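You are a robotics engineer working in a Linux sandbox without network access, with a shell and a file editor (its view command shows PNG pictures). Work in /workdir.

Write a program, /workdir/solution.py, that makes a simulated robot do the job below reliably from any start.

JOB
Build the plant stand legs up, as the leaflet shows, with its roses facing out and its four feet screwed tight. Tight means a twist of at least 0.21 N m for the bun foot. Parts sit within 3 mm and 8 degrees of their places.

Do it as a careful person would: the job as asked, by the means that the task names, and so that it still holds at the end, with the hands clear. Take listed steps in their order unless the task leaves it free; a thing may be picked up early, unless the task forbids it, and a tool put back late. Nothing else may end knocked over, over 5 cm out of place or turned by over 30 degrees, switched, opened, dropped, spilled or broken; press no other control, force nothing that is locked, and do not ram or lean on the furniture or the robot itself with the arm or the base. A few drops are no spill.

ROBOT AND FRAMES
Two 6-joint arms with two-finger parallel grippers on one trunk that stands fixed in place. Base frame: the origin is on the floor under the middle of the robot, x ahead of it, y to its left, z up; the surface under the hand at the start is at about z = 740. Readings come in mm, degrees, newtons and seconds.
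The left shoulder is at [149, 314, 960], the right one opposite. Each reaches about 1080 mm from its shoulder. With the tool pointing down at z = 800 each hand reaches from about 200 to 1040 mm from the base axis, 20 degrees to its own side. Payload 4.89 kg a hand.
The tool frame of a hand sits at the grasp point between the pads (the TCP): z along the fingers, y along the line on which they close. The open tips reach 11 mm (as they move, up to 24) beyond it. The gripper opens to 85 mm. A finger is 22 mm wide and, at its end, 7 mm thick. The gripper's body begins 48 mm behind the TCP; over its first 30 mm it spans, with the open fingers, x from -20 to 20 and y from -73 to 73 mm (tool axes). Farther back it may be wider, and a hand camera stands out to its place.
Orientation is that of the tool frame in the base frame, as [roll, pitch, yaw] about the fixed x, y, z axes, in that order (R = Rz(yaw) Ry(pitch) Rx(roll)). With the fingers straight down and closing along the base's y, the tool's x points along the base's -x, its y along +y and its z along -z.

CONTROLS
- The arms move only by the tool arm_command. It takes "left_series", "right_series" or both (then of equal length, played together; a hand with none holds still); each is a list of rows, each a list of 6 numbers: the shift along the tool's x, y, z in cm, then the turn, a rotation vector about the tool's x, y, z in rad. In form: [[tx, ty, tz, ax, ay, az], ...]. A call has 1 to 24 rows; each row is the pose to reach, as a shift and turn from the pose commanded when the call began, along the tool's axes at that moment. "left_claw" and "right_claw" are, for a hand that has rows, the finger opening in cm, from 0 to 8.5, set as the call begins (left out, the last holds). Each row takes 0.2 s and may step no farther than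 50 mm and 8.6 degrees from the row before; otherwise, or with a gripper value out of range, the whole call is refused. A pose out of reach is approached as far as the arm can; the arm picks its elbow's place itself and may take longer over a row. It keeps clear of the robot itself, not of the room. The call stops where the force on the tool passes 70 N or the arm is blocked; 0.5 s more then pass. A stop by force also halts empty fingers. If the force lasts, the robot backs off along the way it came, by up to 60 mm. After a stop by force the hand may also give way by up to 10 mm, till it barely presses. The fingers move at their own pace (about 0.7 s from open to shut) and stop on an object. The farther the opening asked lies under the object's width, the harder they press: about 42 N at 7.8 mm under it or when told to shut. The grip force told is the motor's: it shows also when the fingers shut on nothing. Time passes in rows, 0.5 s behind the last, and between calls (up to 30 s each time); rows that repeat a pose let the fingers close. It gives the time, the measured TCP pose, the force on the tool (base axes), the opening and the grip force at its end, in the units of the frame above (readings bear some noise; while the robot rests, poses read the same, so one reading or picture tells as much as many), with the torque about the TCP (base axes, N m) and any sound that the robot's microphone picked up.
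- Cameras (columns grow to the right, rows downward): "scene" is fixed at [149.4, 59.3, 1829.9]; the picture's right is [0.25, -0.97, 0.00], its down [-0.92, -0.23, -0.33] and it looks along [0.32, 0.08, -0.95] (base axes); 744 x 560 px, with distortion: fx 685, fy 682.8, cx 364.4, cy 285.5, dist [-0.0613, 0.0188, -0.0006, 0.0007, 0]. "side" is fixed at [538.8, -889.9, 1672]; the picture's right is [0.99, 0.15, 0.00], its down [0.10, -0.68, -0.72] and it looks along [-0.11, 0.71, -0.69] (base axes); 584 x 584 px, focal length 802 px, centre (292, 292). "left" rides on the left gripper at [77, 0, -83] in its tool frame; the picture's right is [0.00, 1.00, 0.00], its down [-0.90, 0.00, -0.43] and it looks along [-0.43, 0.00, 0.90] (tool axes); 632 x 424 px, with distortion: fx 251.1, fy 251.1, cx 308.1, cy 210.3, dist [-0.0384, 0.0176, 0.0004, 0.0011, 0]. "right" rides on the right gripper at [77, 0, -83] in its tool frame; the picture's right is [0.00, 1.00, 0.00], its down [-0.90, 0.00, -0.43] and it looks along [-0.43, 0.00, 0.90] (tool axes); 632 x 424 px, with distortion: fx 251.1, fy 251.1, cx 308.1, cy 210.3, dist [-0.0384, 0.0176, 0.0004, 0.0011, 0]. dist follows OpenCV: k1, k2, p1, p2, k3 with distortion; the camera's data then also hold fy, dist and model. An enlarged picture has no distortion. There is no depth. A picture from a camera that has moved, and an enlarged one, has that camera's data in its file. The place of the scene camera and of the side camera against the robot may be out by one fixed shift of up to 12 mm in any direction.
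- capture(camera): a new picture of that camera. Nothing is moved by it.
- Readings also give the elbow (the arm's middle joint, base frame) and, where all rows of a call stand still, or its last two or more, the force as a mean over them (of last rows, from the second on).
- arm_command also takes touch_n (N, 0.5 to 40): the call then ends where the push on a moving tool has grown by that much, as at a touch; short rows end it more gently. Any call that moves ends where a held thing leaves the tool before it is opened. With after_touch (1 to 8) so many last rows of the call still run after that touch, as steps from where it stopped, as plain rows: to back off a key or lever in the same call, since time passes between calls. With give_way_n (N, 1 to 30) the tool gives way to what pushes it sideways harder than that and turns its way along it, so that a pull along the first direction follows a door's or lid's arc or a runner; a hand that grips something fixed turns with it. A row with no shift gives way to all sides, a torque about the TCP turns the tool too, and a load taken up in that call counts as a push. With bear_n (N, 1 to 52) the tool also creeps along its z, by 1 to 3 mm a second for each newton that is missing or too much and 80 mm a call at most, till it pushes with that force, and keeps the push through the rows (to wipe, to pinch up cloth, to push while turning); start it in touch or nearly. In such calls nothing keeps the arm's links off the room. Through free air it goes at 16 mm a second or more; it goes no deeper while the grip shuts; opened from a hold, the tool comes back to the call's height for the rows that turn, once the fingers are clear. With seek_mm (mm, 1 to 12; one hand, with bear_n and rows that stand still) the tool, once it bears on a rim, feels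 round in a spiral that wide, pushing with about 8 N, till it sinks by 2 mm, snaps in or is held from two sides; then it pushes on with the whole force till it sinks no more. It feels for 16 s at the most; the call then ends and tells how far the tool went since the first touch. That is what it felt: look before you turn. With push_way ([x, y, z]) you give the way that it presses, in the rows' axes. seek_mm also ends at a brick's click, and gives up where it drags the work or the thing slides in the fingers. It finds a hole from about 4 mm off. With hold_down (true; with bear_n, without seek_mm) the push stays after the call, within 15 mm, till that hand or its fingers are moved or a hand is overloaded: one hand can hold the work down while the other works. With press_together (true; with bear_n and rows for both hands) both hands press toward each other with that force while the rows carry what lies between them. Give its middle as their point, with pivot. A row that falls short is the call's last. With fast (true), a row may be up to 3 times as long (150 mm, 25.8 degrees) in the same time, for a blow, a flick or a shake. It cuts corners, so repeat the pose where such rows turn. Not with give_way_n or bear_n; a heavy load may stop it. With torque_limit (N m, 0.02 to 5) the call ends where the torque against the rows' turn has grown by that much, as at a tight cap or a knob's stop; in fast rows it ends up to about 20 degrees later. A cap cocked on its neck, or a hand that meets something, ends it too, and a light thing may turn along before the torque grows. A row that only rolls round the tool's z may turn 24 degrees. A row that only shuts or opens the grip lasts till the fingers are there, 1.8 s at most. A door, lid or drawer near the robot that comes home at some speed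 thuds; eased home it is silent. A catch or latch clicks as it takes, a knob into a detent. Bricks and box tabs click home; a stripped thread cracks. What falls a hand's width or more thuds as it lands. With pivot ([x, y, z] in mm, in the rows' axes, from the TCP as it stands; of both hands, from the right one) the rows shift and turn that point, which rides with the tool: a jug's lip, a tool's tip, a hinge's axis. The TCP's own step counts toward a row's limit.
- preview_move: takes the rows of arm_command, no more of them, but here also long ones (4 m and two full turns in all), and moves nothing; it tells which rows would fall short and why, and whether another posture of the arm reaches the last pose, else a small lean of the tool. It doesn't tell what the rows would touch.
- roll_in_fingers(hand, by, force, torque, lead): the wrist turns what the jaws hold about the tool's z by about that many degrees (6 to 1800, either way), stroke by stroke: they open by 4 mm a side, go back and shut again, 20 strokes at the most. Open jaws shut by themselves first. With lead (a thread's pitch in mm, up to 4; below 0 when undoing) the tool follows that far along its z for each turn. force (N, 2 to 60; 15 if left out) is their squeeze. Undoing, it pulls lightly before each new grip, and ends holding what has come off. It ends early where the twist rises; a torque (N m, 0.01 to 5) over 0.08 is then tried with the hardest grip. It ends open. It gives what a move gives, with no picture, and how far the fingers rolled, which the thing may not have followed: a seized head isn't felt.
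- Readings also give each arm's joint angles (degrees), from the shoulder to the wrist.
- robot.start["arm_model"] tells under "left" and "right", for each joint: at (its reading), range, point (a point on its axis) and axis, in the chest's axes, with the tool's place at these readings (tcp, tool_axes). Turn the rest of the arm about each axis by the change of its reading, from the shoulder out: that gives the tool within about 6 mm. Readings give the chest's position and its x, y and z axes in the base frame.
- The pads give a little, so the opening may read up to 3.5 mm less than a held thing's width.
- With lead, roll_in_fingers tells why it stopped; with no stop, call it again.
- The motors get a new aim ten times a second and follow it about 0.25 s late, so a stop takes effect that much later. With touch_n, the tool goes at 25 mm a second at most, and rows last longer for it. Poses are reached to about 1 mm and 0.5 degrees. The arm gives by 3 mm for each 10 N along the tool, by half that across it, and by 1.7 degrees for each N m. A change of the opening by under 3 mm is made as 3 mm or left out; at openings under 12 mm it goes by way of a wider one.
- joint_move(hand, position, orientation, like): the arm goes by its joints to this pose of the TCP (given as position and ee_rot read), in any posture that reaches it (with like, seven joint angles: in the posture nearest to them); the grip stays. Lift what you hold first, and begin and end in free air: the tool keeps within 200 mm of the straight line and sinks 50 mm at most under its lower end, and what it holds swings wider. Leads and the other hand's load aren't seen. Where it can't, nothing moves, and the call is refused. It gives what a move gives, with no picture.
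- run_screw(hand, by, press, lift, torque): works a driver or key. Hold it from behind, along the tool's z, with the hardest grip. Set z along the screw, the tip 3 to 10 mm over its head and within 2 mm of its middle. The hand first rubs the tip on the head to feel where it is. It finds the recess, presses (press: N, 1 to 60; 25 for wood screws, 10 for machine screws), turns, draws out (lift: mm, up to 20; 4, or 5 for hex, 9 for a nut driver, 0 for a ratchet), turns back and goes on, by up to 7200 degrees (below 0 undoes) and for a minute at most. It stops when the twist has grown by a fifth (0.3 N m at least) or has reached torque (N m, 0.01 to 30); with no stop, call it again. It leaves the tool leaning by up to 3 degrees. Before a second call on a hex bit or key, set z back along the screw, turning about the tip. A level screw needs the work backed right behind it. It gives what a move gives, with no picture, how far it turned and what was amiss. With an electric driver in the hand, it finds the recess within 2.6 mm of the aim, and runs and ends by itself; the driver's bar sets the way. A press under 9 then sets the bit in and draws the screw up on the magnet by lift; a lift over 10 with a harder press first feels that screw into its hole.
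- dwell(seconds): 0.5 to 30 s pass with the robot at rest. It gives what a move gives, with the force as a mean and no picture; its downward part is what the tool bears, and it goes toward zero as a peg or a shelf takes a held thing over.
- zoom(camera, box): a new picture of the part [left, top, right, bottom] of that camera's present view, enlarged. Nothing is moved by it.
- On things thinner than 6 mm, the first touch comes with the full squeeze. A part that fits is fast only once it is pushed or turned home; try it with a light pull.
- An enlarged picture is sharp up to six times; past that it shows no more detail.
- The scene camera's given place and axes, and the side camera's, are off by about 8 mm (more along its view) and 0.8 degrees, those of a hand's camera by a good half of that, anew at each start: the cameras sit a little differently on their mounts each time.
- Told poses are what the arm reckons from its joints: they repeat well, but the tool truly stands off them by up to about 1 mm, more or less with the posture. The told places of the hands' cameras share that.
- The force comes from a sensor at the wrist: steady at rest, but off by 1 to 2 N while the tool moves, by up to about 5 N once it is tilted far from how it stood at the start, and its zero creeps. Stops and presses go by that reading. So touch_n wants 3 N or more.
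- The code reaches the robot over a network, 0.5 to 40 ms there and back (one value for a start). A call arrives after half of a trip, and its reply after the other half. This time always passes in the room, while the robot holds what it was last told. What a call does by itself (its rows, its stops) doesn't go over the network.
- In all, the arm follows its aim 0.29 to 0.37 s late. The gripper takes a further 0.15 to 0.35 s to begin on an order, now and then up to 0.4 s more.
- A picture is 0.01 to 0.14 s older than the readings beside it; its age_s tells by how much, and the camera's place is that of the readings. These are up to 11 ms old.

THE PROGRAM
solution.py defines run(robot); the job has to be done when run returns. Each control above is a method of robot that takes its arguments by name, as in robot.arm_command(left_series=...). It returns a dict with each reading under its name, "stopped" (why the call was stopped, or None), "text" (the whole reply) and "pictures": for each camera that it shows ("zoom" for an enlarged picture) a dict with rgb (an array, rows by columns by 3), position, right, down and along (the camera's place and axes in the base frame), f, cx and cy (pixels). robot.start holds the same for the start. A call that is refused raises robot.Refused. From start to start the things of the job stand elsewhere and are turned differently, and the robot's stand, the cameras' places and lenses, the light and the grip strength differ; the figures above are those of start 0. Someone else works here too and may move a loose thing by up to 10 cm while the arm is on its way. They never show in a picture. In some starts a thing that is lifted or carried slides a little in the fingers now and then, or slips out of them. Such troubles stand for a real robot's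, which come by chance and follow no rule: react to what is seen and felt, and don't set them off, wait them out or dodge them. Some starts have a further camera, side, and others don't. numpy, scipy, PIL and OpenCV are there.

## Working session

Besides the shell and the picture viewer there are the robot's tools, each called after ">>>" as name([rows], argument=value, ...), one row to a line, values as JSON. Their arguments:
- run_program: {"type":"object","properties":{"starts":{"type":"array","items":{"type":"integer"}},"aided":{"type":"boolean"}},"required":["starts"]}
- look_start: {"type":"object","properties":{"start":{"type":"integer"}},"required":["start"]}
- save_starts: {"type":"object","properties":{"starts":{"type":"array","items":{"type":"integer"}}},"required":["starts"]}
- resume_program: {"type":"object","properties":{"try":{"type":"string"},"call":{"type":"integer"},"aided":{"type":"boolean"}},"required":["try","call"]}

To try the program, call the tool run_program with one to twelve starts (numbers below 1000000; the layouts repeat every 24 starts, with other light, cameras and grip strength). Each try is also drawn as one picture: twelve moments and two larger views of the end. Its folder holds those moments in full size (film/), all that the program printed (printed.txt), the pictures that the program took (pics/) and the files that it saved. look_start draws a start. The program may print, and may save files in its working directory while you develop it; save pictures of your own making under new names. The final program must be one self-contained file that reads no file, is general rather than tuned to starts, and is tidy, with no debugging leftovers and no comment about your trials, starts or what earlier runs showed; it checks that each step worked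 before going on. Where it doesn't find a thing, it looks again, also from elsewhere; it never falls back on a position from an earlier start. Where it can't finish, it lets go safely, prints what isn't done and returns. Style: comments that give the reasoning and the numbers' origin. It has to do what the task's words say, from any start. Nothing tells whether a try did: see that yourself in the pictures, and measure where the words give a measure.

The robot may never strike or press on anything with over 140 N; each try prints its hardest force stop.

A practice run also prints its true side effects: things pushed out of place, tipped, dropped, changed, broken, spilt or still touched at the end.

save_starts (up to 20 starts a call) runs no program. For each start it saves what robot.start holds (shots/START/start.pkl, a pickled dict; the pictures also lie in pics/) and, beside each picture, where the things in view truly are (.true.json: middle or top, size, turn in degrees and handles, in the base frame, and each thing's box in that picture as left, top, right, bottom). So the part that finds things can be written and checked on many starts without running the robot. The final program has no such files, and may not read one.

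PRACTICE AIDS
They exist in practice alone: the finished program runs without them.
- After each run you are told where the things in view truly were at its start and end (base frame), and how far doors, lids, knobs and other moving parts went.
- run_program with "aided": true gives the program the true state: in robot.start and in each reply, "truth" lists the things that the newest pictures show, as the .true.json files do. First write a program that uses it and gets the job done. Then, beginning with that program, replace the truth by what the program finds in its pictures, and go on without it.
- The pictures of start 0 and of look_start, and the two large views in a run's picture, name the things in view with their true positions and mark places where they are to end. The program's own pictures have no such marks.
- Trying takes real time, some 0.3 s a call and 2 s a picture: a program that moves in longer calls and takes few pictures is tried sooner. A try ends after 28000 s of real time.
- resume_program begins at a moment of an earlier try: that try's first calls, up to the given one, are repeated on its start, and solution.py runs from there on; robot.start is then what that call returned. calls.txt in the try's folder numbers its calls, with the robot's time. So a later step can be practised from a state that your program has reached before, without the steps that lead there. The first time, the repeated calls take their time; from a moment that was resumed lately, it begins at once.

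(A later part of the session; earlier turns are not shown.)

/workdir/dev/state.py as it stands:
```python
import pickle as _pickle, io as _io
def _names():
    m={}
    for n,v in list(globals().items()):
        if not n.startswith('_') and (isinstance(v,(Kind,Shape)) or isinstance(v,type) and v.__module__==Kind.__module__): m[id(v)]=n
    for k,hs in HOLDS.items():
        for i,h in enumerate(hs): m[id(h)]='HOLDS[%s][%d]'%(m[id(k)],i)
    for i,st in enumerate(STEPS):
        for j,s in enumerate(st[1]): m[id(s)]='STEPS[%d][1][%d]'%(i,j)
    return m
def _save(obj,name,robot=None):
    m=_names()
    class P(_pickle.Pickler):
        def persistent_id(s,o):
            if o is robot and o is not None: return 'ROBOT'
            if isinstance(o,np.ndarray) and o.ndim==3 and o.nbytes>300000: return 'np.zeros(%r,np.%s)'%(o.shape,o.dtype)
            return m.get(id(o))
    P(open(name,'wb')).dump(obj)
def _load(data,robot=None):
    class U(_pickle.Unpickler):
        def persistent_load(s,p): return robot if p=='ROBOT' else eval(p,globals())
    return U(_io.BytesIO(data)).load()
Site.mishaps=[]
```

```bash
cd /workdir && cat src/70_site.py src/80_crew.py
```

```text
# ---------------------------------------------------------------- what is known of the work place

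class Load:
    """A part in a hand: its pose in the tool's frame, the hold it was taken with, and the pose it rested in."""

    def __init__(self, part, hold, seated):
        self.part, self.hold, self.origin = part, hold, part.pose
        self.seated = self.taken = seated

    def tool_for(self, pose):
        return pose @ inverse(self.seated)

    def slip(self):
        """How far the part has slid and tipped since it was gripped."""
        return apart(inverse(self.taken) @ PADS, inverse(self.seated) @ PADS)


class Site:
    """The bench and the things on it, as last seen."""

    def __init__(self, bench, loads):
        self.bench, self.loads, self.things = bench, loads, []
        self.clutter = [(UNKNOWN, bench, 10.0)]
        # Until the scene camera is calibrated, its shift and turn can put the walls this far off.
        self.doubt = 30.0
        # The cells of the bench that the pictures of the last survey showed.
        self.seen = None
        # Things that were not there when a hand came for them.
        self.refuted = []
        # Where the parts that are missing were last known to be.
        self.lost_at = []
        # The (hand, hold, seat) of each try in which a part didn't go on.
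        self.mishaps = []

    @property
    def stand(self):
        return self.of(TOP)[0]

    def of(self, kind):
        return [t for t in self.things if t.kind is kind]

    def loose(self, *kinds):
        return [t for t in self.things if t.kind in kinds and t.seat is None and t not in self.carried()]

    def carried(self):
        return [load.part for load in self.loads.values()]

    def built_in(self):
        return [t for t in self.things if t.seat is not None]

    def missing(self):
        return {kind: kind.count - len(self.of(kind)) for kind in (PEGS, RACKS) + PARTS}

    def wanted(self):
        return [kind for kind in PARTS if self.missing()[kind]]

    def astray(self):
        """Loose parts that lie on the stand, or lean on something."""
        return [t for t in self.loose(*PARTS) if t.askew or self.on_stand(t.middle)]

    def refute(self, part):
        """Have a part looked for anew, and believe in it at this place only if it shows clearly."""
        part.lost = True
        self.refuted.append(part)

    def forget_lost(self):
        self.lost_at += [t.middle for t in self.things if t.lost]
        self.things = [t for t in self.things if not t.lost]

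    def solids(self, *without):
        """Everything that the arms keep clear of, each with a margin for how well its place is known."""
        solids = [(BENCH, self.bench, 1.0), (WALLS, self.bench, 1.0 + self.doubt), (BEYOND, self.bench, 5.0), (TRUNK, LEVEL, 10.0)]
        for thing in self.things:
            if thing not in without and thing not in self.carried():
                solids.append(thing.solid(1.5 if thing.kind is TOP or thing.seat is not None else 2.5))
        return solids + self.clutter

    def neighbours(self, part):
        return tuple(sorted((t for t in self.loose(*PARTS) if t is not part), key=lambda t: norm(t.middle - part.middle)))

    def on_stand(self, point):
        return np.abs(apply(inverse(self.stand.pose), point)[:2]).max() < 100

    def lift_needed(self, part, pose):
        """How far a part has to rise straight up: off a rod, off its peg or out of its rack."""
        rods = apply(self.stand.pose, [(x, y, z) for x, y, _ in RODS for z in np.arange(BOARD, ROD_TIP + 1, 4)])
        if part.shape.distance(apply(inverse(pose), rods)).min() < 1:
            return rods[:, 2].max() + 20 - apply(pose, part.shape.hull)[:, 2].min()
        return {LEGS: 24, APRONS: 12}.get(part.kind, 0)

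    def screens(self, thing):
        return screens(self.things, thing.middle, thing)

    def move_stand(self, T):
        self.stand.pose = T
        for part in self.built_in():
            part.pose = T @ part.place

    def stands_still(self, view, thing):
        """Whether a view shows a thing where it was last seen; None where it shows too little of it."""
        others = self.screens(thing)
        points = apply(thing.pose, thing.shape.hull)
        if view.pixel(thing.middle) > 1.5 or np.mean(view.clear(points) & in_sight(view.eye, points, others)) < 0.6:
            return None
        return fit([view], thing.shape, thing.pose, spreads([2, 2, 1], [0.3, 0.3, 2]), 3, others)[1] > 0.8 * thing.kind.least

    def take_in(self, view, tumbled):
        """Forget the things that have left their places, and find the missing ones; gives the view laid flat."""
        top = TopView(view, self.bench)
        if not self.of(SHEET):
            self.things.append(find_leaflet(top))
        for thing in self.loose(PEGS, RACKS, *PARTS):
            if self.stands_still(view, thing) is False:
                self.things.remove(thing)
        for thing in self.things:
            if thing not in self.carried():
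                top.blank(thing)
        find_things(top, (PEGS, RACKS), self.things, self.missing())
        find_things(top, PARTS, self.things, self.missing(), tumbled, self.refuted)
        return top

    def take_in_askew(self, tops, centre):
        """Find the missing parts that several views of one place show, however they lie."""
        for kind in self.wanted():
            thing = find_askew(tops, kind, centre, self.things)
            if thing:
                thing.askew = True
                self.things.append(thing)
                for top in tops:
                    top.blank(thing)

    def free_spots(self, part):
        """Frames on the bare bench with the room round them, the roomiest near the stand first."""
        cells = grid(np.arange(40, BENCH_DEPTH - 40, 15.0), np.arange(-KIT_WIDTH + 40, -40, 15.0)).reshape(-1, 3)
        index = np.int32((cells[:, :2] - TopView.ORIGIN) / TopView.CELL)
        cells = cells[self.seen[index[:, 0], index[:, 1]]]
        points = apply(self.bench, cells) + [0, 0, 4]
        # What rolls off the front edge is lost for good, so that edge counts as nearer than it is.
        room = np.minimum.reduce([0.6 * cells[:, 0]] + [shape.distance(apply(inverse(T), points))
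                                                        for shape, T, _ in self.solids(part) if shape is not BENCH])
        merit = np.minimum(room, part.shape.radius + 55) - 0.06 * norm(points - self.stand.pose[:3, 3])
        spots = []
        for k in np.argsort(-merit):
            if room[k] > 32 and all(norm(points[k, :2] - T[:2, 3]) > 50 for T in spots):
                spots.append(self.bench @ shift(*cells[k]))
        return spots

    def has_room(self, part, T):
        """Whether a part at this pose is well on the bench and clear of everything else."""
        points = apply(T, part.kind.skin)
        return apply(inverse(self.bench), points)[:, 0].min() > 15 and all(
            shape.distance(apply(inverse(U), points)).min() > 14 for shape, U, _ in self.solids(part) if shape is not BENCH)


# ---------------------------------------------------------------- getting about and looking

def other_hand(hand):
    return HANDS[hand == "left"]


class Crew:
    """Moves the two arms round the site and keeps the picture of it up to date."""

    def __init__(self, robot):
        self.rig = Rig(robot)
        self.site = Site(find_bench(self.rig.lenses["scene"]), self.rig.loads)
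        eye, arms = self.rig.lenses["scene"].eye, self.rig.arms
        self.rests = {hand: rest_poses(arms[hand], arms[other_hand(hand)], self.site.bench, eye) for hand in HANDS}
        self.parked = {hand: False for hand in HANDS}

    def _room(self, hand, other_arm):
        return Room(self.rig.arms[hand], self.site.solids(), other_arm)

    def _skin(self, hand, opening):
        skin = hand_skin(round(max(opening or 0, self.rig.opening(hand)) / 4) * 4)
        if hand in self.site.loads:
            # Leave room for the part to slide down in the fingers on the way.
            load = self.site.loads[hand]
            points = apply(load.seated, load.part.kind.skin)
            skin = np.vstack([skin, points, points - 15 * self.rig.pose(hand)[2, :3]])
        return skin

    def look(self, camera, T=None, bounds=None, border=8.0):
        """A new picture: the whole view, or enlarged round a box at pose T."""
        return self.rig.look(camera, None if T is None else apply(T, corners(bounds + [[-border], [border]])))

    def park(self, hand, keep_off=NO_ARM):
        """Take an arm to its best resting pose, of those that leave most room to these balls."""
        room, skin = self._room(hand, self.rig.balls(other_hand(hand))), self._skin(hand, None)
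        free = [(T, q) for T, q in self.rests[hand] if room.gaps(q[None], skin).min() >= 8]
        free.sort(key=lambda rest: -min(ball_gap(room.arm.place(rest[1])[1][:, 6::2], keep_off)[0] // 25, 4))
        for thorough, (T, q) in itertools.chain(((False, rest) for rest in free[:16]), ((True, rest) for rest in free[:2])):
            way = room.route(self.rig.joints(hand), q, skin, thorough)
            if way:
                if apart(T, self.rig.pose(hand))[0] > 5:
                    self.rig.follow(hand, way, T)
                self.parked[hand] = True
                return
        raise Trouble(f"the {hand} arm finds no way to a resting pose")

    def travel(self, hand, goal, opening=None, below=0.0):
        """Take a hand to a pose; the other arm makes way, also for a descent by `below` from there."""
        def gap_to(balls):
            return ball_gap(rig.balls(other)[None], balls.reshape(-1, 4))[0]

        rig, other, arm, skin = self.rig, other_hand(hand), self.rig.arms[hand], self._skin(hand, opening)
        if not self.parked[other]:
            self.park(other)
        q, lowest = arm.solve(goal), arm.solve(raised(goal, -below))
        way = q is not None and self._room(hand, NO_ARM).route(rig.joints(hand), q, skin)
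        if way:
            marks = way + [q if lowest is None else lowest]
            swept = arm.place(np.vstack([np.linspace(a, b, 7) for a, b in zip(marks, marks[1:])]), skin)[1][:, 6:]
            if gap_to(swept) < 50:
                self.park(other, swept[:, ::2].reshape(-1, 4))
            if gap_to(swept) < 30:
                way = gap_to(swept[-7:]) > 20 and self._room(hand, rig.balls(other)).route(rig.joints(hand), q, skin)
        if not way:
            raise Trouble(f"the {hand} arm finds no way")
        self.parked[hand] = False
        rig.follow(hand, way, goal, opening)

    def viewpoints(self, hand, point, distances, leans):
        """Tool poses, free and in reach, from which the hand's camera looks at a point."""
        room, skin = self._room(hand, NO_ARM), hand_skin(85)
        poses = []
        for distance, lean, side in itertools.product(distances, leans, range(0, 360, 30)):
            T = hand_pose((0, 0, 0), side, lean)
            T = shift(*point - apply(T @ self.rig.seats[hand], [0, 0, distance])) @ T
            q = room.arm.solve(T)
            if q is not None and abs(q[5]) < 130 and room.gaps(q[None], skin).min() > 15:
                poses.append(T)
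        return poses

    def views_round(self, hand, poses, count, T, bounds):
        """Pictures of a box at pose T, from some of these tool poses that differ as much as possible."""
        chosen = sorted(poses, key=lambda U: apart(U, self.rig.pose(hand))[1])[:1]
        while len(chosen) < min(count, len(poses)):
            chosen.append(max(poses, key=lambda U: min(apart(U, V)[1] + apart(U, V)[0] / 20 for V in chosen)))
        for tool in sorted(chosen, key=lambda U: self.rig.arms[hand].solve(U)[5]):
            self.travel(hand, tool, 85)
            yield self.look(hand, T, bounds, 35)

    def _views_of_stand(self, hand):
        middle = self.site.stand.pose[:3, 3] + [0, 0, 60]
        poses = self.viewpoints(hand, middle, (330,), (-15, 0, 20))
        if len(poses) < 6:
            poses += self.viewpoints(hand, middle, (330, 420, 520), (10, 30))
        return self.views_round(hand, poses, 4, self.site.stand.pose, STAND.bounds)

    def calibrate(self):
        """Find the top, and with it how the three cameras truly sit."""
        rig, site = self.rig, self.site
        for hand in HANDS[::-1]:
            self.park(hand)
        whole = rig.look("scene")
        site.bench = find_bench(whole)
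        site.clutter = [(UNKNOWN, site.bench, 10.0)]
        site.things = [find_top(whole, site.bench)]
        if site.stand.support < TOP.least:
            raise Trouble("the stand's top is not to be seen")
        views = [self.look("scene", site.stand.pose, STAND.bounds, 20)]
        views += [view for hand in HANDS for view in self._views_of_stand(hand)]
        height = TABLE_HEIGHT
        # The second round starts from the first one's mounts, and so takes in views that were fitted amiss.
        for reaches, least in (((32, 10, 4), 0.7), ((6,), 0.55)):
            seen = {}
            for view in views:
                T, view.slack = site.stand.pose, np.eye(4)
                for reach in reaches:
                    T, support = fit([view], STAND, T, spreads([15, 15, 8 if view is views[0] else 4], [0.5, 0.5, 1.5]), reach)
                if support > least:
                    seen[view] = T
            by_hand = [T for view, T in seen.items() if view.camera in HANDS]
            if len(by_hand) < 2:
                raise Trouble("the hands' cameras don't find the stand's top")
            # Start from one common pose of the top; what a view disagrees by goes over into its camera's mount.
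            things = [[STAND, shift(*np.mean(by_hand, 0)[:2, 3], height) @ turn("z", heading(by_hand[0][:3, 0]))]]
            for view, T in seen.items():
                view.slack = inverse(view.pose) @ things[0][1] @ inverse(T) @ view.pose
            doubts = {view.camera: spreads([4 if view.camera in HANDS else 12] * 3, [0.6] * 3) for view in seen}
            height = adjust_mounts(list(seen), things, rig.mounts, doubts, height)
            site.stand.pose = things[0][1]
        bench = raised(find_bench(whole), height - TABLE_HEIGHT)
        site.bench = fit([whole], BENCH, bench, lying_freedom(3, 0.3), 4, frame=bench @ shift(300, -400))[0]
        site.doubt = 0.0

    def find_stand_again(self, view):
        """Follow the stand if it has been moved."""
        site = self.site
        before = site.stand.pose
        for start in (lambda: before, lambda: find_top(view, site.bench).pose):
            T = start()
            yaw = heading(before[:3, 0])
            site.move_stand(shift(*T[:2, 3], before[2, 3]) @ turn("z", yaw + wrap(heading(T[:3, 0]) - yaw, 90)))
            T, support = fit([view], STAND, site.stand.pose, lying_freedom(5, 3), 8, site.screens(site.stand))
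            if support > TOP.least:
                site.move_stand(T)
                return
        site.move_stand(before)

    def survey(self, tumbled):
        """Look over the bench from above, and with the hands' cameras where something is still missing."""
        site = self.site
        for hand in HANDS:
            self.park(hand)
        view = self.rig.mosaic(np.vstack([kit_area(site.bench), kit_area(site.bench, z=100)]))
        self.find_stand_again(view)
        top = site.take_in(view, tumbled)
        site.seen, site.clutter = top.seen, find_clutter(top)
        if site.wanted():
            # A missing part may stand anywhere, so keep over the height of a leg, and higher over the stand.
            site.clutter += [(Shape(hidden=[box(0, BENCH_DEPTH, -KIT_WIDTH, 0, 0, LEG_HEIGHT + 10)]), site.bench, 5.0),
                             (Shape(hidden=[box(-110, 110, -110, 110, 0, ROD_TIP + 35)]), site.stand.pose, 5.0)]
            try:
                self.search(top)
            finally:
                for part in site.loose(*PARTS):
                    top.blank(part)
                site.clutter = find_clutter(top)
        if not site.wanted():
            site.lost_at.clear()

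    def inspect(self, point, count):
        """Views of a place on the bench from several sides, laid flat, till no part is missing any more."""
        site = self.site
        options = {hand: self.viewpoints(hand, point + 30 * UP, (330, 420), (0, 18) if count > 1 else (-15, 0)) for hand in HANDS}
        hand = max(HANDS, key=lambda h: len(options[h]) - 4 * self.parked[h])
        tops = []
        for view in self.views_round(hand, options[hand], count, shift(*point), box(-130, 130, -130, 130, 0, 60)):
            tops.append(site.take_in(view, True))
            site.seen |= tops[-1].seen
            if not site.wanted():
                break
        return tops

    def search(self, overhead):
        """Look for missing parts with the hands' cameras: near where they were lost, then all over, hidden places first."""
        site = self.site
        cells = grid(np.array([120.0, 300.0, 480.0]), np.arange(-880.0, 0, 190)).reshape(-1, 3)
        unseen = cv2.blur(np.float32(~site.seen), (130, 130))[tuple(np.int32((cells[:, :2] - TopView.ORIGIN) / TopView.CELL).T)]
        unvisited = list(apply(site.bench, cells[np.argsort(-np.round(unseen, 1), kind="stable")]))
        suspects, checked = [], []
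        for start in site.lost_at[::-1]:
            near = [p for p in overhead.suspects(site.wanted()) + [site.stand.pose[:3, 3]] if norm((p - start)[:2]) < 350]
            suspects += sorted(near, key=lambda p: norm(p - start)) + [np.r_[start[:2], site.bench[2, 3]]]
        while site.wanted() and (suspects or unvisited):
            if not suspects:
                suspects = [p for top in self.inspect(unvisited.pop(0), 1) for p in top.suspects(site.wanted())]
                continue
            point = suspects.pop(0)
            if len(checked) < 8 and all(norm(point - p) > 60 for p in checked):
                checked.append(point)
                tops = self.inspect(point, 4)
                if len(tops) > 1:
                    site.take_in_askew([overhead] + tops, point)
```

```bash
cd /workdir && cat /tmp/sub.py; cat src/20_shapes.py src/25_parts.py
```

```text
def sub(f,a,b,n=1):
    f='/workdir/src/'+f.replace('.py','')+'.py' if '/' not in f else f
    s=open(f).read(); assert a in s,(f,a); open(f,'w').write(s.replace(a,b) if n==0 else s.replace(a,b,n))
def between(f,a,b,new):
    f='/workdir/src/'+f.replace('.py','')+'.py' if '/' not in f else f
    s=open(f).read(); i=s.index(a); j=s.index(b,i+1) if b else len(s); open(f,'w').write(s[:i]+new+s[j:])

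# ---------------------------------------------------------------- shapes

UP = np.array([0.0, 0.0, 1.0])


def box(x0, x1, y0, y1, z0, z1):
    return np.array([[x0, y0, z0], [x1, y1, z1]], float)


def corners(bounds):
    return np.array(list(itertools.product(*np.transpose(bounds))))


def line_marks(a, b, facing, step):
    """Points, tangents and the surface's normal along a line drawn on a surface."""
    a, b = np.array(a, float), np.array(b, float)
    n = max(4, int(norm(b - a) / step))
    points = a + np.outer((np.arange(n) + 0.5) / n, b - a)
    return np.c_[points, np.tile(unit(b - a), (n, 1)), np.tile(facing, (n, 1))]


def ring_marks(x, y, z, radius, facing, n=20):
    t = np.arange(n) * 2 * np.pi / n
    c, s, o = np.cos(t), np.sin(t), np.zeros(n)
    return np.c_[x + radius * c, y + radius * s, o + z, -s, c, o, o, o, o + facing]


class Shape:
    """A union of boxes and of solids turned about z, with the lines that a camera sees on it.

    A turned solid is (x, y, profile), the profile a list of (z, radius) from the bottom up.
    `hidden` boxes block the view and the way, but their edges are too vague to be fitted.
    """

    def __init__(self, boxes=(), turned=(), marks=(), hidden=(), step=3.0, bevel=0.5):
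        self.boxes = np.array(list(boxes) + list(hidden)).reshape(-1, 2, 3)
        self.turned = [(np.array([x, y]), np.array(profile, float)) for x, y, profile in turned]
        self.marks = np.vstack(list(marks) + [np.zeros((0, 9))])
        self.bevel = bevel
        # Points whose convex hulls make up the shape.
        self.pieces = [corners(b) for b in self.boxes]
        self.pieces += [np.vstack([ring_marks(*xy, z, r, 1, 12)[:, :3] for z, r in profile]) for xy, profile in self.turned]
        self.hull = np.vstack(self.pieces)
        self.bounds = np.array([self.hull.min(0), self.hull.max(0)])
        self.middle = self.bounds.mean(0)
        self.radius = norm(self.bounds[1] - self.middle)
        self.creases = self._find_creases(boxes, step)
        self.flanks, self.rims, self.grooves = self._find_flanks(step), self._find_rims(step, 1), self._find_rims(step, -1)

    def distance(self, points):
        """Signed distance of points from the shape; measured radially on the turned solids."""
        out = np.full(points.shape[:-1], 1e6)
        for low, high in self.boxes:
            d = np.maximum(low - points, points - high)
            out = np.minimum(out, norm(np.maximum(d, 0)) + np.minimum(largest(d), 0))
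        for xy, profile in self.turned:
            z = points[..., 2]
            dr = norm(points[..., :2] - xy) - np.interp(z, *profile.T)
            dz = np.maximum(profile[0, 0] - z, z - profile[-1, 0])
            out = np.minimum(out, np.hypot(np.maximum(dr, 0), np.maximum(dz, 0)) + np.minimum(np.maximum(dr, dz), 0))
        return out

    def skin(self, step):
        """Points spread over the surface."""
        points = []
        for low, high in self.boxes:
            ticks = [np.linspace(a, b, int(np.ceil((b - a) / step)) + 1) for a, b in zip(low, high)]
            points.append(np.stack(np.meshgrid(*ticks), -1).reshape(-1, 3))
        for xy, profile in self.turned:
            heights = np.linspace(profile[0, 0], profile[-1, 0], int(np.ptp(profile[:, 0]) / step) + 2)
            ends = [(z, inner) for z, r in profile[[0, -1]] for inner in np.arange(r - step, 0, -step)]
            for z, r in ends + list(zip(heights, np.interp(heights, *profile.T))):
                points.append(ring_marks(*xy, z, r, 1, int(2 * np.pi * r / step) + 3)[:, :3])
        points = np.vstack(points)
        return points[self.distance(points) > -0.5]

    def _find_creases(self, boxes, step):
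        """Points on the boxes' edges that are outer edges of the union: point, tangent, both normals."""
        rows = [np.zeros((0, 12))]
        for b, axis, i, j in itertools.product(boxes, range(3), (0, 1), (0, 1)):
            u, v = (axis + 1) % 3, (axis + 2) % 3
            ends = np.zeros((2, 3))
            ends[:, axis], ends[:, u], ends[:, v] = b[:, axis] + [0.7, -0.7], b[i, u], b[j, v]
            n1, n2 = np.eye(3)[u] * (2 * i - 1), np.eye(3)[v] * (2 * j - 1)
            line = line_marks(*ends, n1, step)
            free = [self.distance(line[:, :3] + 0.2 * (s * n1 + t * n2)) > 0 for s, t in ((1, 1), (1, -1), (-1, 1))]
            rows.append(np.c_[line, np.tile(n2, (len(line), 1))][np.all(free, 0)])
        rows = np.vstack(rows)
        return rows[np.sort(np.unique(np.round(rows[:, :3] / (0.3 * step)), axis=0, return_index=True)[1])]

    def _find_flanks(self, step):
        """Points along the turned profiles: axis x and y, z, radius, and the normal's r and z parts."""
        rows = [np.zeros((0, 6))]
        for xy, profile in self.turned:
            for a, b in zip(profile[:-1], profile[1:]):
                n = max(1, int(norm(b - a) / step))
                dz, dr = unit(b - a)
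                points = a + np.outer((np.arange(n) + 0.5) / n, b - a)
                rows.append(np.c_[np.tile(xy, (n, 1)), points, np.tile([dz, -dr], (n, 1))])
        return np.vstack(rows)

    def _find_rims(self, step, sign):
        """Points round the outer (sign 1) or inner (-1) corners of the turned profiles: point, tangent, both normals."""
        rows = [np.zeros((0, 12))]
        for xy, profile in self.turned:
            slopes = unit(np.diff(np.vstack([[profile[0, 0], 0], profile, [profile[-1, 0], 0]]), axis=0))
            for (z, r), below, above in zip(profile, slopes, slopes[1:]):
                if sign * (below[1] - above[1]) > 0:
                    ring = ring_marks(*xy, z, r, 1, int(2 * np.pi * r / step) + 6)
                    radial = np.cross(ring[:, 3:6], UP)
                    rows.append(np.c_[ring[:, :6], *(dz * radial - dr * UP for dz, dr in (below, above))])
        return np.vstack(rows)

    def lines(self, eye):
        """Points and tangents of the creases, outlines and marks that face an eye (in the shape's frame)."""
        marks = self.marks[np.sum(unit(eye - self.marks[:, :3]) * self.marks[:, 6:], 1) > 0.15]
        p, tangent, n1, n2 = np.split(self.creases, 4, 1)
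        ray = unit(eye - p)
        f1, f2 = np.sum(ray * n1, 1, keepdims=True), np.sum(ray * n2, 1, keepdims=True)
        # A rounded edge shows at its middle when both faces are seen, else where the ray grazes it.
        out = np.where(f1 * f2 > 0, unit(n1 + n2), unit(np.abs(f2) * n1 + np.abs(f1) * n2))
        seen = np.maximum(f1, f2)[:, 0] > 0.05
        found = [marks[:, :6], np.c_[p + self.bevel * (out - n1 - n2), tangent][seen]]
        p, tangent, n1, n2 = np.split(self.grooves, 4, 1)
        found.append(self.grooves[np.minimum(np.sum((eye - p) * n1, 1), np.sum((eye - p) * n2, 1)) > 0, :6])
        # On a turned solid the outline runs where the surface turns away from the eye.
        p, tangent, n1, n2 = np.split(self.rims, 4, 1)
        outline = [self.rims[np.sum((eye - p) * n1, 1) * np.sum((eye - p) * n2, 1) < 0, :6]]
        xy, z, r, nr, nz = self.flanks[:, :2], *self.flanks[:, 2:].T
        offset = eye[:2] - xy
        cos = (nr * r - nz * (eye[2] - z)) / np.maximum(nr * norm(offset), 1e-9)
        for sign in (1, -1):
            t = np.arctan2(offset[:, 1], offset[:, 0]) + sign * np.arccos(np.clip(cos, -1, 1))
            radial = np.c_[np.cos(t), np.sin(t)]
            p = np.c_[xy + r[:, None] * radial, z]
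            outline.append(np.c_[p, unit(np.cross(np.c_[nr[:, None] * radial, nz], eye - p))][np.abs(cos) < 1])
        outline = np.vstack(outline)
        if not len(self.boxes):
            # A bead hardly shows against the same part's paint behind it.
            beyond = outline[:, None, :3] + unit(outline[:, None, :3] - eye) * np.arange(4, 90, 4.0)[:, None]
            outline = outline[self.distance(beyond).min(1) > -0.4]
        found.append(outline)
        found = np.vstack(found)
        return found[:, :3], found[:, 3:]


# ---------------------------------------------------------------- the kit
# Sizes were measured in calibrated hand-camera pictures. Each frame has its origin in the middle of
# the underside, as the part stands in the finished piece.

ROD_PITCH = 72.0        # the rods stand this far from the top's middle, along both of its sides
BOARD, ROD_TIP = 16.0, 175.0
BLOCK_HEIGHT, APRON_HEIGHT, LEG_HEIGHT, RAIL_HEIGHT, FOOT_HEIGHT = 40.0, 39.0, 95.0, 12.0, 27.0
RAIL_HOLE = ROD_PITCH * 2 ** 0.5
CORNERS = [(-1, -1), (1, -1), (1, 1), (-1, 1)]

RODS = [(ROD_PITCH * x, ROD_PITCH * y, [(BOARD, 3), (ROD_TIP - 1, 3), (ROD_TIP, 2)]) for x, y in CORNERS]

STAND = Shape(
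    boxes=[box(-100, 100, -100, 100, 0, BOARD)], turned=RODS,
    marks=[line_marks((90 * a[0], 90 * a[1], BOARD), (90 * b[0], 90 * b[1], BOARD), UP, 4)
           for a, b in zip(CORNERS, CORNERS[1:] + CORNERS[:1])]
    + [ring_marks(ROD_PITCH * x, ROD_PITCH * y, ROD_TIP, 2, 1, 10) for x, y in CORNERS],
    step=7, bevel=1.5)

# All of the stand but the bare pine of its face.
STAND_RIM = Shape(turned=RODS, hidden=[
    np.sort(apply(turn("z", a), box(-100, 100, 90, 100, 0, BOARD)), 0) for a in (0, 90, 180, 270)])

TIPS = Shape(
    turned=[(ROD_PITCH * x, ROD_PITCH * y, [(ROD_TIP - 40, 3), (ROD_TIP - 1, 3), (ROD_TIP, 2)]) for x, y in CORNERS],
    marks=[ring_marks(ROD_PITCH * x, ROD_PITCH * y, ROD_TIP, 2, 1, 12) for x, y in CORNERS], step=1.5)

# The slots, 7.2 wide and 6 deep, open toward +x and +y.
BLOCK = Shape(
    boxes=[box(-16, 10, -16, 10, 0, 40), box(10, 16, -16, -3.6, 0, 40),
           box(-16, -3.6, 10, 16, 0, 40), box(3.6, 16, 3.6, 16, 0, 40)],
    marks=[ring_marks(0, 0, BLOCK_HEIGHT, 3.8, 1), ring_marks(0, 0, 0, 3.8, -1)], step=2)
SLOT_RIMS = Shape(hidden=BLOCK.boxes, marks=[
    line_marks((*a[::order], BLOCK_HEIGHT), (*b[::order], BLOCK_HEIGHT), UP, 0.8) for order in (1, -1)
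    for a, b in (((10, -3), (10, 3)), ((11, -3.6), (15, -3.6)), ((11, 3.6), (15, 3.6)))])

# The rose and two rows of beads stand out on the side toward -y, where they blur the long edges.
APRON = Shape(
    boxes=[box(-55, 55, -6, 6, 0, APRON_HEIGHT), box(-60, 60, -3.1, 3.1, 0, APRON_HEIGHT)],
    hidden=[box(-53, 53, -8, -5, 0, 7), box(-53, 53, -8, -5, 32, APRON_HEIGHT), box(-30, 30, -10, -5, 11, 28)],
    marks=[line_marks((x, -2.5, z), (x, 2.5, z), facing * UP, 1) for x in (-54.5, 54.5) for z, facing in ((APRON_HEIGHT, 1), (0, -1))],
    step=2.5, bevel=0.8)
APRON_BODY = Shape(hidden=APRON.boxes[:1])

LEG = Shape(
    turned=[(0, 0, [(0, 13.6), (1.3, 15), (5.5, 15), (7, 14), (9, 15), (11.8, 15.4), (14.6, 15), (17.3, 13.8), (20, 15),
                    (23, 15.4), (26, 14.8), (29, 13), (36, 14.3), (55, 13.3), (74, 11.7), (77, 10.8), (79.5, 12.4),
                    (82, 12.9), (84.5, 12.4), (87, 11), (93.7, 11), (95, 9.8)])],
    marks=[ring_marks(0, 0, LEG_HEIGHT, 3.9, 1), ring_marks(0, 0, 0, 3.9, -1)])

# The notch, half as deep as the rail, is on top.
RAIL = Shape(
    boxes=[box(-114, -10.3, -10, 10, 0, 12), box(10.3, 114, -10, 10, 0, 12), box(-10.3, 10.3, -10, 10, 0, 5.8)],
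    marks=[ring_marks(side * RAIL_HOLE, 0, z, 3.8, facing)
           for side in (1, -1) for z, facing in ((RAIL_HEIGHT, 1), (0, -1))], step=4)

CROSS = Shape(boxes=[box(-114, 114, -10, 10, 0, 12), box(-10, 10, -114, 114, 0, 12)], step=4)

# The ring on top is the rim of the brown felt pad.
FOOT = Shape(
    turned=[(0, 0, [(0, 9.8), (3, 12.5), (8, 15.7), (17.5, 16.1), (21, 15.2), (24, 13.1), (26.5, 9.4)])],
    marks=[ring_marks(0, 0, 26.5, 8.1, 1, 30), ring_marks(0, 0, 0, 3.5, -1)], step=2.5)

# The two holders that the kit comes on: a board with pegs for legs, a rack with stops for aprons.
PEG_BOARD = Shape(boxes=[box(-60, 60, -60, 60, 0, 9)], step=5,
                  hidden=[box(-3, 3, -3, 3, 9, 31) + [36 * x, 36 * y, 0] for x, y in CORNERS])
RACK = Shape(boxes=[box(-128.2, 128.2, -40, 40, 0, 6)], step=5,
             hidden=[box(-3, 3, -5, 5, 6, 16) + [x + 13 * side, 34 * y, 0] for x in (-105, -35, 35, 105) for side, y in CORNERS])

# An A3 sheet on a board; its frame has x along the lower edge and y up the sheet. It leans 30 degrees back.
LEAFLET = Shape(boxes=[box(-210.5, 210.5, 0, 301, -3, 0)], step=8)
LEAFLET_SLOPE = 60.0
EASEL = Shape(hidden=[box(-210.5, 210.5, 0, 301, -170, 0)])
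```

```bash
cd /workdir && cat dev/lib.py | head -80; cat dev/dry2.py; cat /tmp/a63.py
```

```text
import glob,os,sys,pickle,time,json
def source(upto='99'):
    return ''.join(open(f).read() for f in sorted(glob.glob('/workdir/src/*.py')) if os.path.basename(f)[:2]<=upto)
exec(compile(source(),'all','exec'))
open('/tmp/all.py','w').write(source())
from PIL import Image, ImageDraw
def overlay(view,items,scale=1,others=()):
    im=Image.fromarray(np.clip(view.rgb,0,255).astype(np.uint8)); im=im.resize((int(im.width*scale),int(im.height*scale)),Image.BICUBIC); d=ImageDraw.Draw(im)
    for shape,T in items:
        e=Edges(view,shape,T,1.2,others); off,cl=e.nearest(0.4)
        ok=(np.abs(off)<np.maximum(.55,.8*e.pixel))&(cl>0)
        for (u,v),o in zip((view.project(e.points)+.5)*scale,ok): d.ellipse([u-1,v-1,u+.5,v+.5],fill=(0,200,0) if o else (255,0,0))
    return im
def mont(ims,cols,path='/workdir/pics/m.png',labels=None):
    w=max(i.width for i in ims); h=max(i.height for i in ims)
    M=Image.new('RGB',(w*cols,h*((len(ims)+cols-1)//cols)))
    for k,i in enumerate(ims):
        if labels: ImageDraw.Draw(i).text((3,3),str(labels[k]),fill=(255,0,0))
        M.paste(i,((k%cols)*w,(k//cols)*h))
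    M.save(path)
def plane(view,T,ra,rb,s,grid=10,ax=(0,1)):
    A,B=np.meshgrid(np.arange(ra[0],ra[1],1/s)+.5/s,np.arange(rb[0],rb[1],1/s)+.5/s); X=np.zeros(A.shape+(3,)); X[...,ax[0]]=A; X[...,ax[1]]=B
    im=Image.fromarray(np.clip(view.colours(apply(T,X)),0,255).astype(np.uint8)); d=ImageDraw.Draw(im,'RGBA')
    for x in np.arange(np.ceil(ra[0]/grid)*grid,ra[1],grid):
        d.line([((x-ra[0])*s,0),((x-ra[0])*s,im.height)],fill=(255,0,0,70)); d.text(((x-ra[0])*s+1,1),'%g'%x,fill=(255,0,0))
    for y in np.arange(np.ceil(rb[0]/grid)*grid,rb[1],grid):
        d.line([(0,(y-rb[0])*s),(im.width,(y-rb[0])*s)],fill=(255,0,0,70)); d.text((1,(y-rb[0])*s+1),'%g'%y,fill=(255,0,0))
    return im
np.set_printoptions(suppress=True,precision=2,linewidth=160)
from scipy.spatial import cKDTree
def dimfit(groups,make,P,free,poses,mounts,cams=(),spreadseq=(1.0,.7,.5,.4,.3,.3,.3),zfree=.3,others=(),tilt=1e-6):
    """groups: list of (views sharing one slack, [pose index...]); make(**P)->Shape"""
    P=dict(P); nv=len(groups); cams=list(cams)
    iD=0; iC=len(free); iV=iC+6*len(cams); iT=iV+6*nv; N=iT+6*len(poses)
    doubt=np.r_[[2.]*len(free),np.tile(spreads([5]*3,[1]*3),len(cams)),np.tile(spreads([.2]*3,[.03]*3),nv),np.tile(spreads([20,20,zfree],[tilt,tilt,20]),len(poses))]
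    total=np.zeros(N)
    for sp in spreadseq:
        S=make(**P); Sd=[make(**{**P,k:P[k]+.01}) for k in free]
        H=np.diag(doubt**-2); g=-total/doubt**2; res=[]
        for gi,(vs,idx) in enumerate(groups):
            for v in vs:
                for j in idx:
                    T=poses[j]; e=Edges(v,S,T,2.5*sp,others)
                    if not len(e.points): continue
                    o,w=e.equations(sp); J=np.zeros((len(o),N)); eye=apply(inverse(T),v.eye)
                    for k,s in enumerate(Sd):
                        q=apply(T,s.lines(eye)[0]); d,i=cKDTree(q).query(e.points); J[:,k]=np.where(d<.05,np.sum((q[i]-e.points)*e.across,1)/.01,0)
                    J[:,iV+6*gi:iV+6*gi+6]=-e.slopes(v.pose)
                    if v.camera in cams: k=iC+6*cams.index(v.camera); J[:,k:k+6]=-e.slopes(v.pose)
                    J[:,iT+6*j:iT+6*j+6]=e.slopes(shift(*T[:3,3]))
                    H+=J.T@(J*w[:,None]); g+=J.T@(o*w); res+=list(o[w>1])
        st=np.linalg.solve(H,g); total+=st
        for k,n in enumerate(free): P[n]+=st[k]
        for k,c in enumerate(cams): mounts[c]=mounts[c]@from_twist(st[iC+6*k:iC+6*k+6])
        for gi,(vs,idx) in enumerate(groups):
            for v in vs: v.slack=v.slack@from_twist(st[iV+6*gi:iV+6*gi+6])
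        for j in range(len(poses)):
            F=shift(*poses[j][:3,3]); poses[j]=F@from_twist(st[iT+6*j:iT+6*j+6])@inverse(F)@poses[j]
    sd=np.sqrt(np.diag(np.linalg.inv(H)))
    print({k:'%.2f+-%.2f'%(P[k],sd[i]) for i,k in enumerate(free)},'rms %.3f'%np.std(res),len(res))
    return P
def mosaics():
    out={}
    for f in sorted(glob.glob('/workdir/runs/*/mosaic.pkl')):
        out[int(f.split('start')[1].split('/')[0])]=f
    return dict(sorted(out.items()))
def truth(s):
    f=glob.glob(f'/workdir/shots/{s%24}/pics/*scene*.true.json')
    return json.load(open(f[0]))['things'] if f else []
class Fake:
    def __init__(s,st): s.start=st
def rig_for(s,reading=None):
    rig=Rig(Fake(pickle.load(open(f'/workdir/shots/{s%24}/start.pkl','rb'))))
    if reading: rig.reading.update(reading)
    return rig
def load_mosaic(s):
    d=pickle.load(open(mosaics()[s],'rb')); rig=rig_for(s,d['reading']); m=d['mosaic']
    if 'open' not in m: m['open']=cv2.erode((m['rgb'].max(-1)>0).astype(np.uint8),np.ones((9,9),np.uint8))
    return rig,rig._view('scene',d['scene']),rig._view('scene',m)
def load_view(f):
"""dry2.py [layouts]  the real move sequence on a perfect, blind robot"""
import sys; sys.path.insert(0,'/workdir/dev'); sys.path.insert(0,'/tmp')
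import dry
G=dry.source.__globals__; globals().update({k:v for k,v in G.items() if not k.startswith('__')}); site_for=dry.site_for
class Sim(Builder):
    def __init__(s,n):
        s.rig,s.site=site_for(n); rig=s.rig; s.out=[]; s.rows=0; s.off=0; s.least=99
        if hasattr(rig,'loads'): s.site.loads=rig.loads
        eye,arms=rig.lenses['scene'].eye,rig.arms
        s.rests={h:rest_poses(arms[h],arms[other_hand(h)],s.site.bench,eye) for h in HANDS}
        s.parked={h:False for h in HANDS}
        def setq(h,T):
            q=arms[h].solve(T)
            if q is None: s.out.append('UNREACH'); return
            rig.reading[h+'_position']=T[:3,3].copy(); rig.reading[h+'_ee_rot']=Rotation.from_matrix(T[:3,:3]).as_euler('xyz',degrees=True); rig.reading[h+'_joint angles']=np.insert(q,2,0); rig.aim[h]=T
        def play(h,poses,opening=None,**k):
            for T in poses:
                setq(h,T); s.rows+=1; s.least=min(s.least,ball_gap(rig.balls(h)[None],rig.balls(other_hand(h)))[0])
                if h in s.site.loads:
                    p=apply(inverse(s.site.bench),T[:3,3]); s.off+=p[0]<20
                if h in s.site.loads: s.site.loads[h].part.pose=T@s.site.loads[h].seated
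            if opening is not None: rig.reading[h+'_opening']=s.site.loads[h].hold.width if h in s.site.loads else opening
        rig.play=play
        for h in HANDS: setq(h,s.rests[h][0][0]); s.parked[h]=True
        s.least=99
    def pick(s,part,grip):
        hand,hold=grip.hand,grip.hold
        s.travel(hand,grip.way()[-1],hold.opening,grip.out[-1][2]); s.go(hand,grip.way()[::-1])
        s.site.loads[hand]=Load(part,hold,inverse(hold.tool)); s.rig.reading[hand+'_opening']=hold.width; s.go(hand,grip.way()); return True
    def sight_held(s,*a,**k): return True
    def sight_stand(s,*a): pass
    def sight_seat(s,hand,kind,seat): return s.site.stand.pose@seat
    def sight_built(s,*a,**k): return True
    def look(s,*a,**k): return None
    def let_go(s,hand):
        l=s.site.loads.pop(hand); l.part.pose=s.rig.pose(hand)@l.seated; s.rig.reading[hand+'_opening']=l.hold.opening
    def start_on(s,hand,pose,mouth,feel): s.move(hand,raised(s.site.loads[hand].tool_for(pose),mouth)); return True
    def lower(s,hand,pose,early): s.move(hand,raised(s.site.loads[hand].tool_for(pose),early)); s.early.append(early)
    def press_home(s,*a): return True
    def screw(s,hand,pose): s.lower(hand,pose,0); s.let_go(hand)
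    def survey(s,*a):
        for h in HANDS: s.park(h)
def one(n):
    t=time.time(); b=Sim(n); b.early=[]; out=b.out; G['print']=lambda *a:out.append(str(a[0]))
    G['Site'].stands_still=lambda *a:True
    pk=Sim.pick; n_p=[0]
    def pick(s,p,g):
        n_p[0]+=1
        if '-v' in sys.argv: out.append('%s%s%d/%.0f'%(p.kind.name.split()[-1][0].upper(),g.hand[0],dry.tilt(g.tool),(g.hold.tool@[0,0,tip_reach(g.hold.width),1])[2]))
        return pk(s,p,g)
    b.pick=lambda p,g:pick(b,p,g)
    b.build()
    left=[f"{c}x{k.name}" for k,_,c in b.steps_left()]
    o=[]; [o.append(x) for x in out if not o or x!=o[-1] or '-v' in sys.argv]
    return f'{n} picks {n_p[0]} rows {b.rows} off {b.off} gap {b.least:.0f} T={time.time()-t:.0f} {"LEFT "+left[0] if left else ""} | '+('; ' if '-v' not in sys.argv else ' ').join(o)[:400]+(' early '+str([int(e) for e in b.early[:8]]) if '-v' in sys.argv else '')
if __name__=='__main__':
    import multiprocessing as mp
    with mp.Pool(2) as p:
        for l in p.imap(one,[int(a) for a in sys.argv[1:] if a[0]!='-'] or [k for k in range(24) if k not in (9,10,13)]): print(l,flush=True)
import sys; sys.path.insert(0,'/workdir/dev')
from lib import *
b,n,then=full('034_start63',135); site=b.site; U=inverse(site.bench); rig=b.rig
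part=site.loose(BLOCKS)[0]; P=Planner(rig,site)
if __name__=='__main__':
  print(len(P.picks(part)))
  gap,pick=P.squeeze_in(part); print(gap,pick.hand,(U@pick.tool).round(2))
  s=P.best_stroke(part); print(s and (s[0].style,s[0].hand,s[1]))
  hold=RAKE_HOLDS[0]; skin = np.vstack([hand_skin(hold.width), apply(inverse(hold.tool), RAILS.skin)])
  arm=rig.arms['left']; room=P._room('left',(part,)); toward=arm.shoulder-part.middle
  for side,slant in itertools.product(heading(toward)+np.arange(-30,31,10),(0,10,20)):
    st=Stroke('left',hold,part,site.bench,side,slant,70); Q=[arm.solve(T) for T in st.way(20.)]
    if any(q is None for q in Q): print(round(side),slant,'reach',[int(q is None) for q in Q]); continue
    g=room.gaps(np.array(Q),skin,10.).min(0); print(round(side),slant,[(nm(s[0]),round(float(x),1)) for s,x in zip(room.solids,g) if x<10])
```

```bash
cd /workdir && cat /tmp/nb2.py | head -60; sed -n 80,140p dev/lib.py
```

```text
import pickle,numpy as np,cv2
from scipy.ndimage import median_filter,gaussian_filter1d as G
rows=pickle.load(open('/tmp/nb.pkl','rb'))
x = np.arange(-45, 45.1, 0.5); middle = (np.abs(x) > 6) & (np.abs(x) < 15)
def old(s,seen):
    st=np.abs(np.roll(s,2)-np.roll(s,-2)); return st[middle].max()-2*np.median(st[seen])
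def hp(k):
    def f(s,seen):
        d=np.roll(s,2)-np.roll(s,-2); st=np.abs(d-(np.roll(d,k)+np.roll(d,-k))/2); return st[middle].max()-2*np.median(st[seen])
    return f
for name,f in [('old',old)]+[('hp%d'%k,hp(k)) for k in (4,6,8)]:
  for cam in (0,1):
    R=[(f(s,seen),lab,n) for n,lab,seen,s,px in rows if seen[middle].all() and ('mosaic' in n)==cam]
    up=sorted(r for r in R if r[1]); dn=sorted((r for r in R if not r[1]),reverse=True)
    print(name,cam,len(up),len(dn),'up',[round(float(r[0]),3) for r in up[:7]],'down',[round(float(r[0]),3) for r in dn[:7]],up[0][2],dn[0][2])
def load_view(f):
    d=pickle.load(open(f,'rb')); raw=dict(d['raw']); raw['rgb']=cv2.imdecode(d['jpg'],1); h,w=raw['rgb'].shape[:2]
    raw['open']=np.unpackbits(raw['open'])[:h*w].reshape(h,w); v=View(d['camera'],raw,d['mounts']); v.tool=d['tool']; v.d=d
    if 'others' in d: v.others=[(globals()[n],T,m) for n,T,m in d['others']]
    return v
def load_site(f):
    d=pickle.load(open(f,'rb')); s=int(f.split('start')[1].split('/')[0].split('_')[0]); rig=rig_for(s,d['reading']); rig.mounts.update(d['mounts'])
    site=Site(d["bench"],rig.loads); site.doubt=0; site.seen=d['seen']; site.clutter=[(Shape(hidden=b),T,m) for b,T,m in d['clutter']]
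    K={k.name:k for k in (TOP,PEGS,RACKS,SHEET)+PARTS}
    for n,T,seat,sup in d['things']: t=Thing(K[n],T,sup); t.seat=seat; site.things.append(t)
    return rig,site
def show(files,cols=3,scale=1,path='/workdir/pics/m.png'):
    """fit files; those of one picture are drawn together"""
    by={}
    for f in files: by.setdefault(f.rsplit('_',1)[0],[]).append(f)
    ims=[]
    for k,fs in by.items():
        vs=[load_view(f) for f in fs]; ims.append(overlay(vs[0],[(globals()[f.rsplit('_',1)[1][:-4].split('.')[0]],v.d['T']) for f,v in zip(fs,vs) if 'T' in v.d],scale))
    mont(ims,cols,path,labels=[k.split('/')[-1] for k in by])
exec(open('/workdir/dev/state.py').read())
def state(run,n=None):
    fs=sorted(glob.glob(f'/workdir/runs/{run.rstrip("/")}/state*.pkl')); f=fs[0] if n is None else fs[-1] if n<0 else [f for f in fs if int(f[-8:-4])<=n][-1]
    return _load(open(f,'rb').read())[0]
def full(run,n):
    f=[f for f in sorted(glob.glob(f'/workdir/runs/{run}/state*.pkl')) if int(f[-8:-4])<=n][-1]
    return _load(open(f,'rb').read())
def nm(shape): return next((n for n,v in globals().items() if v is shape),'?')
```

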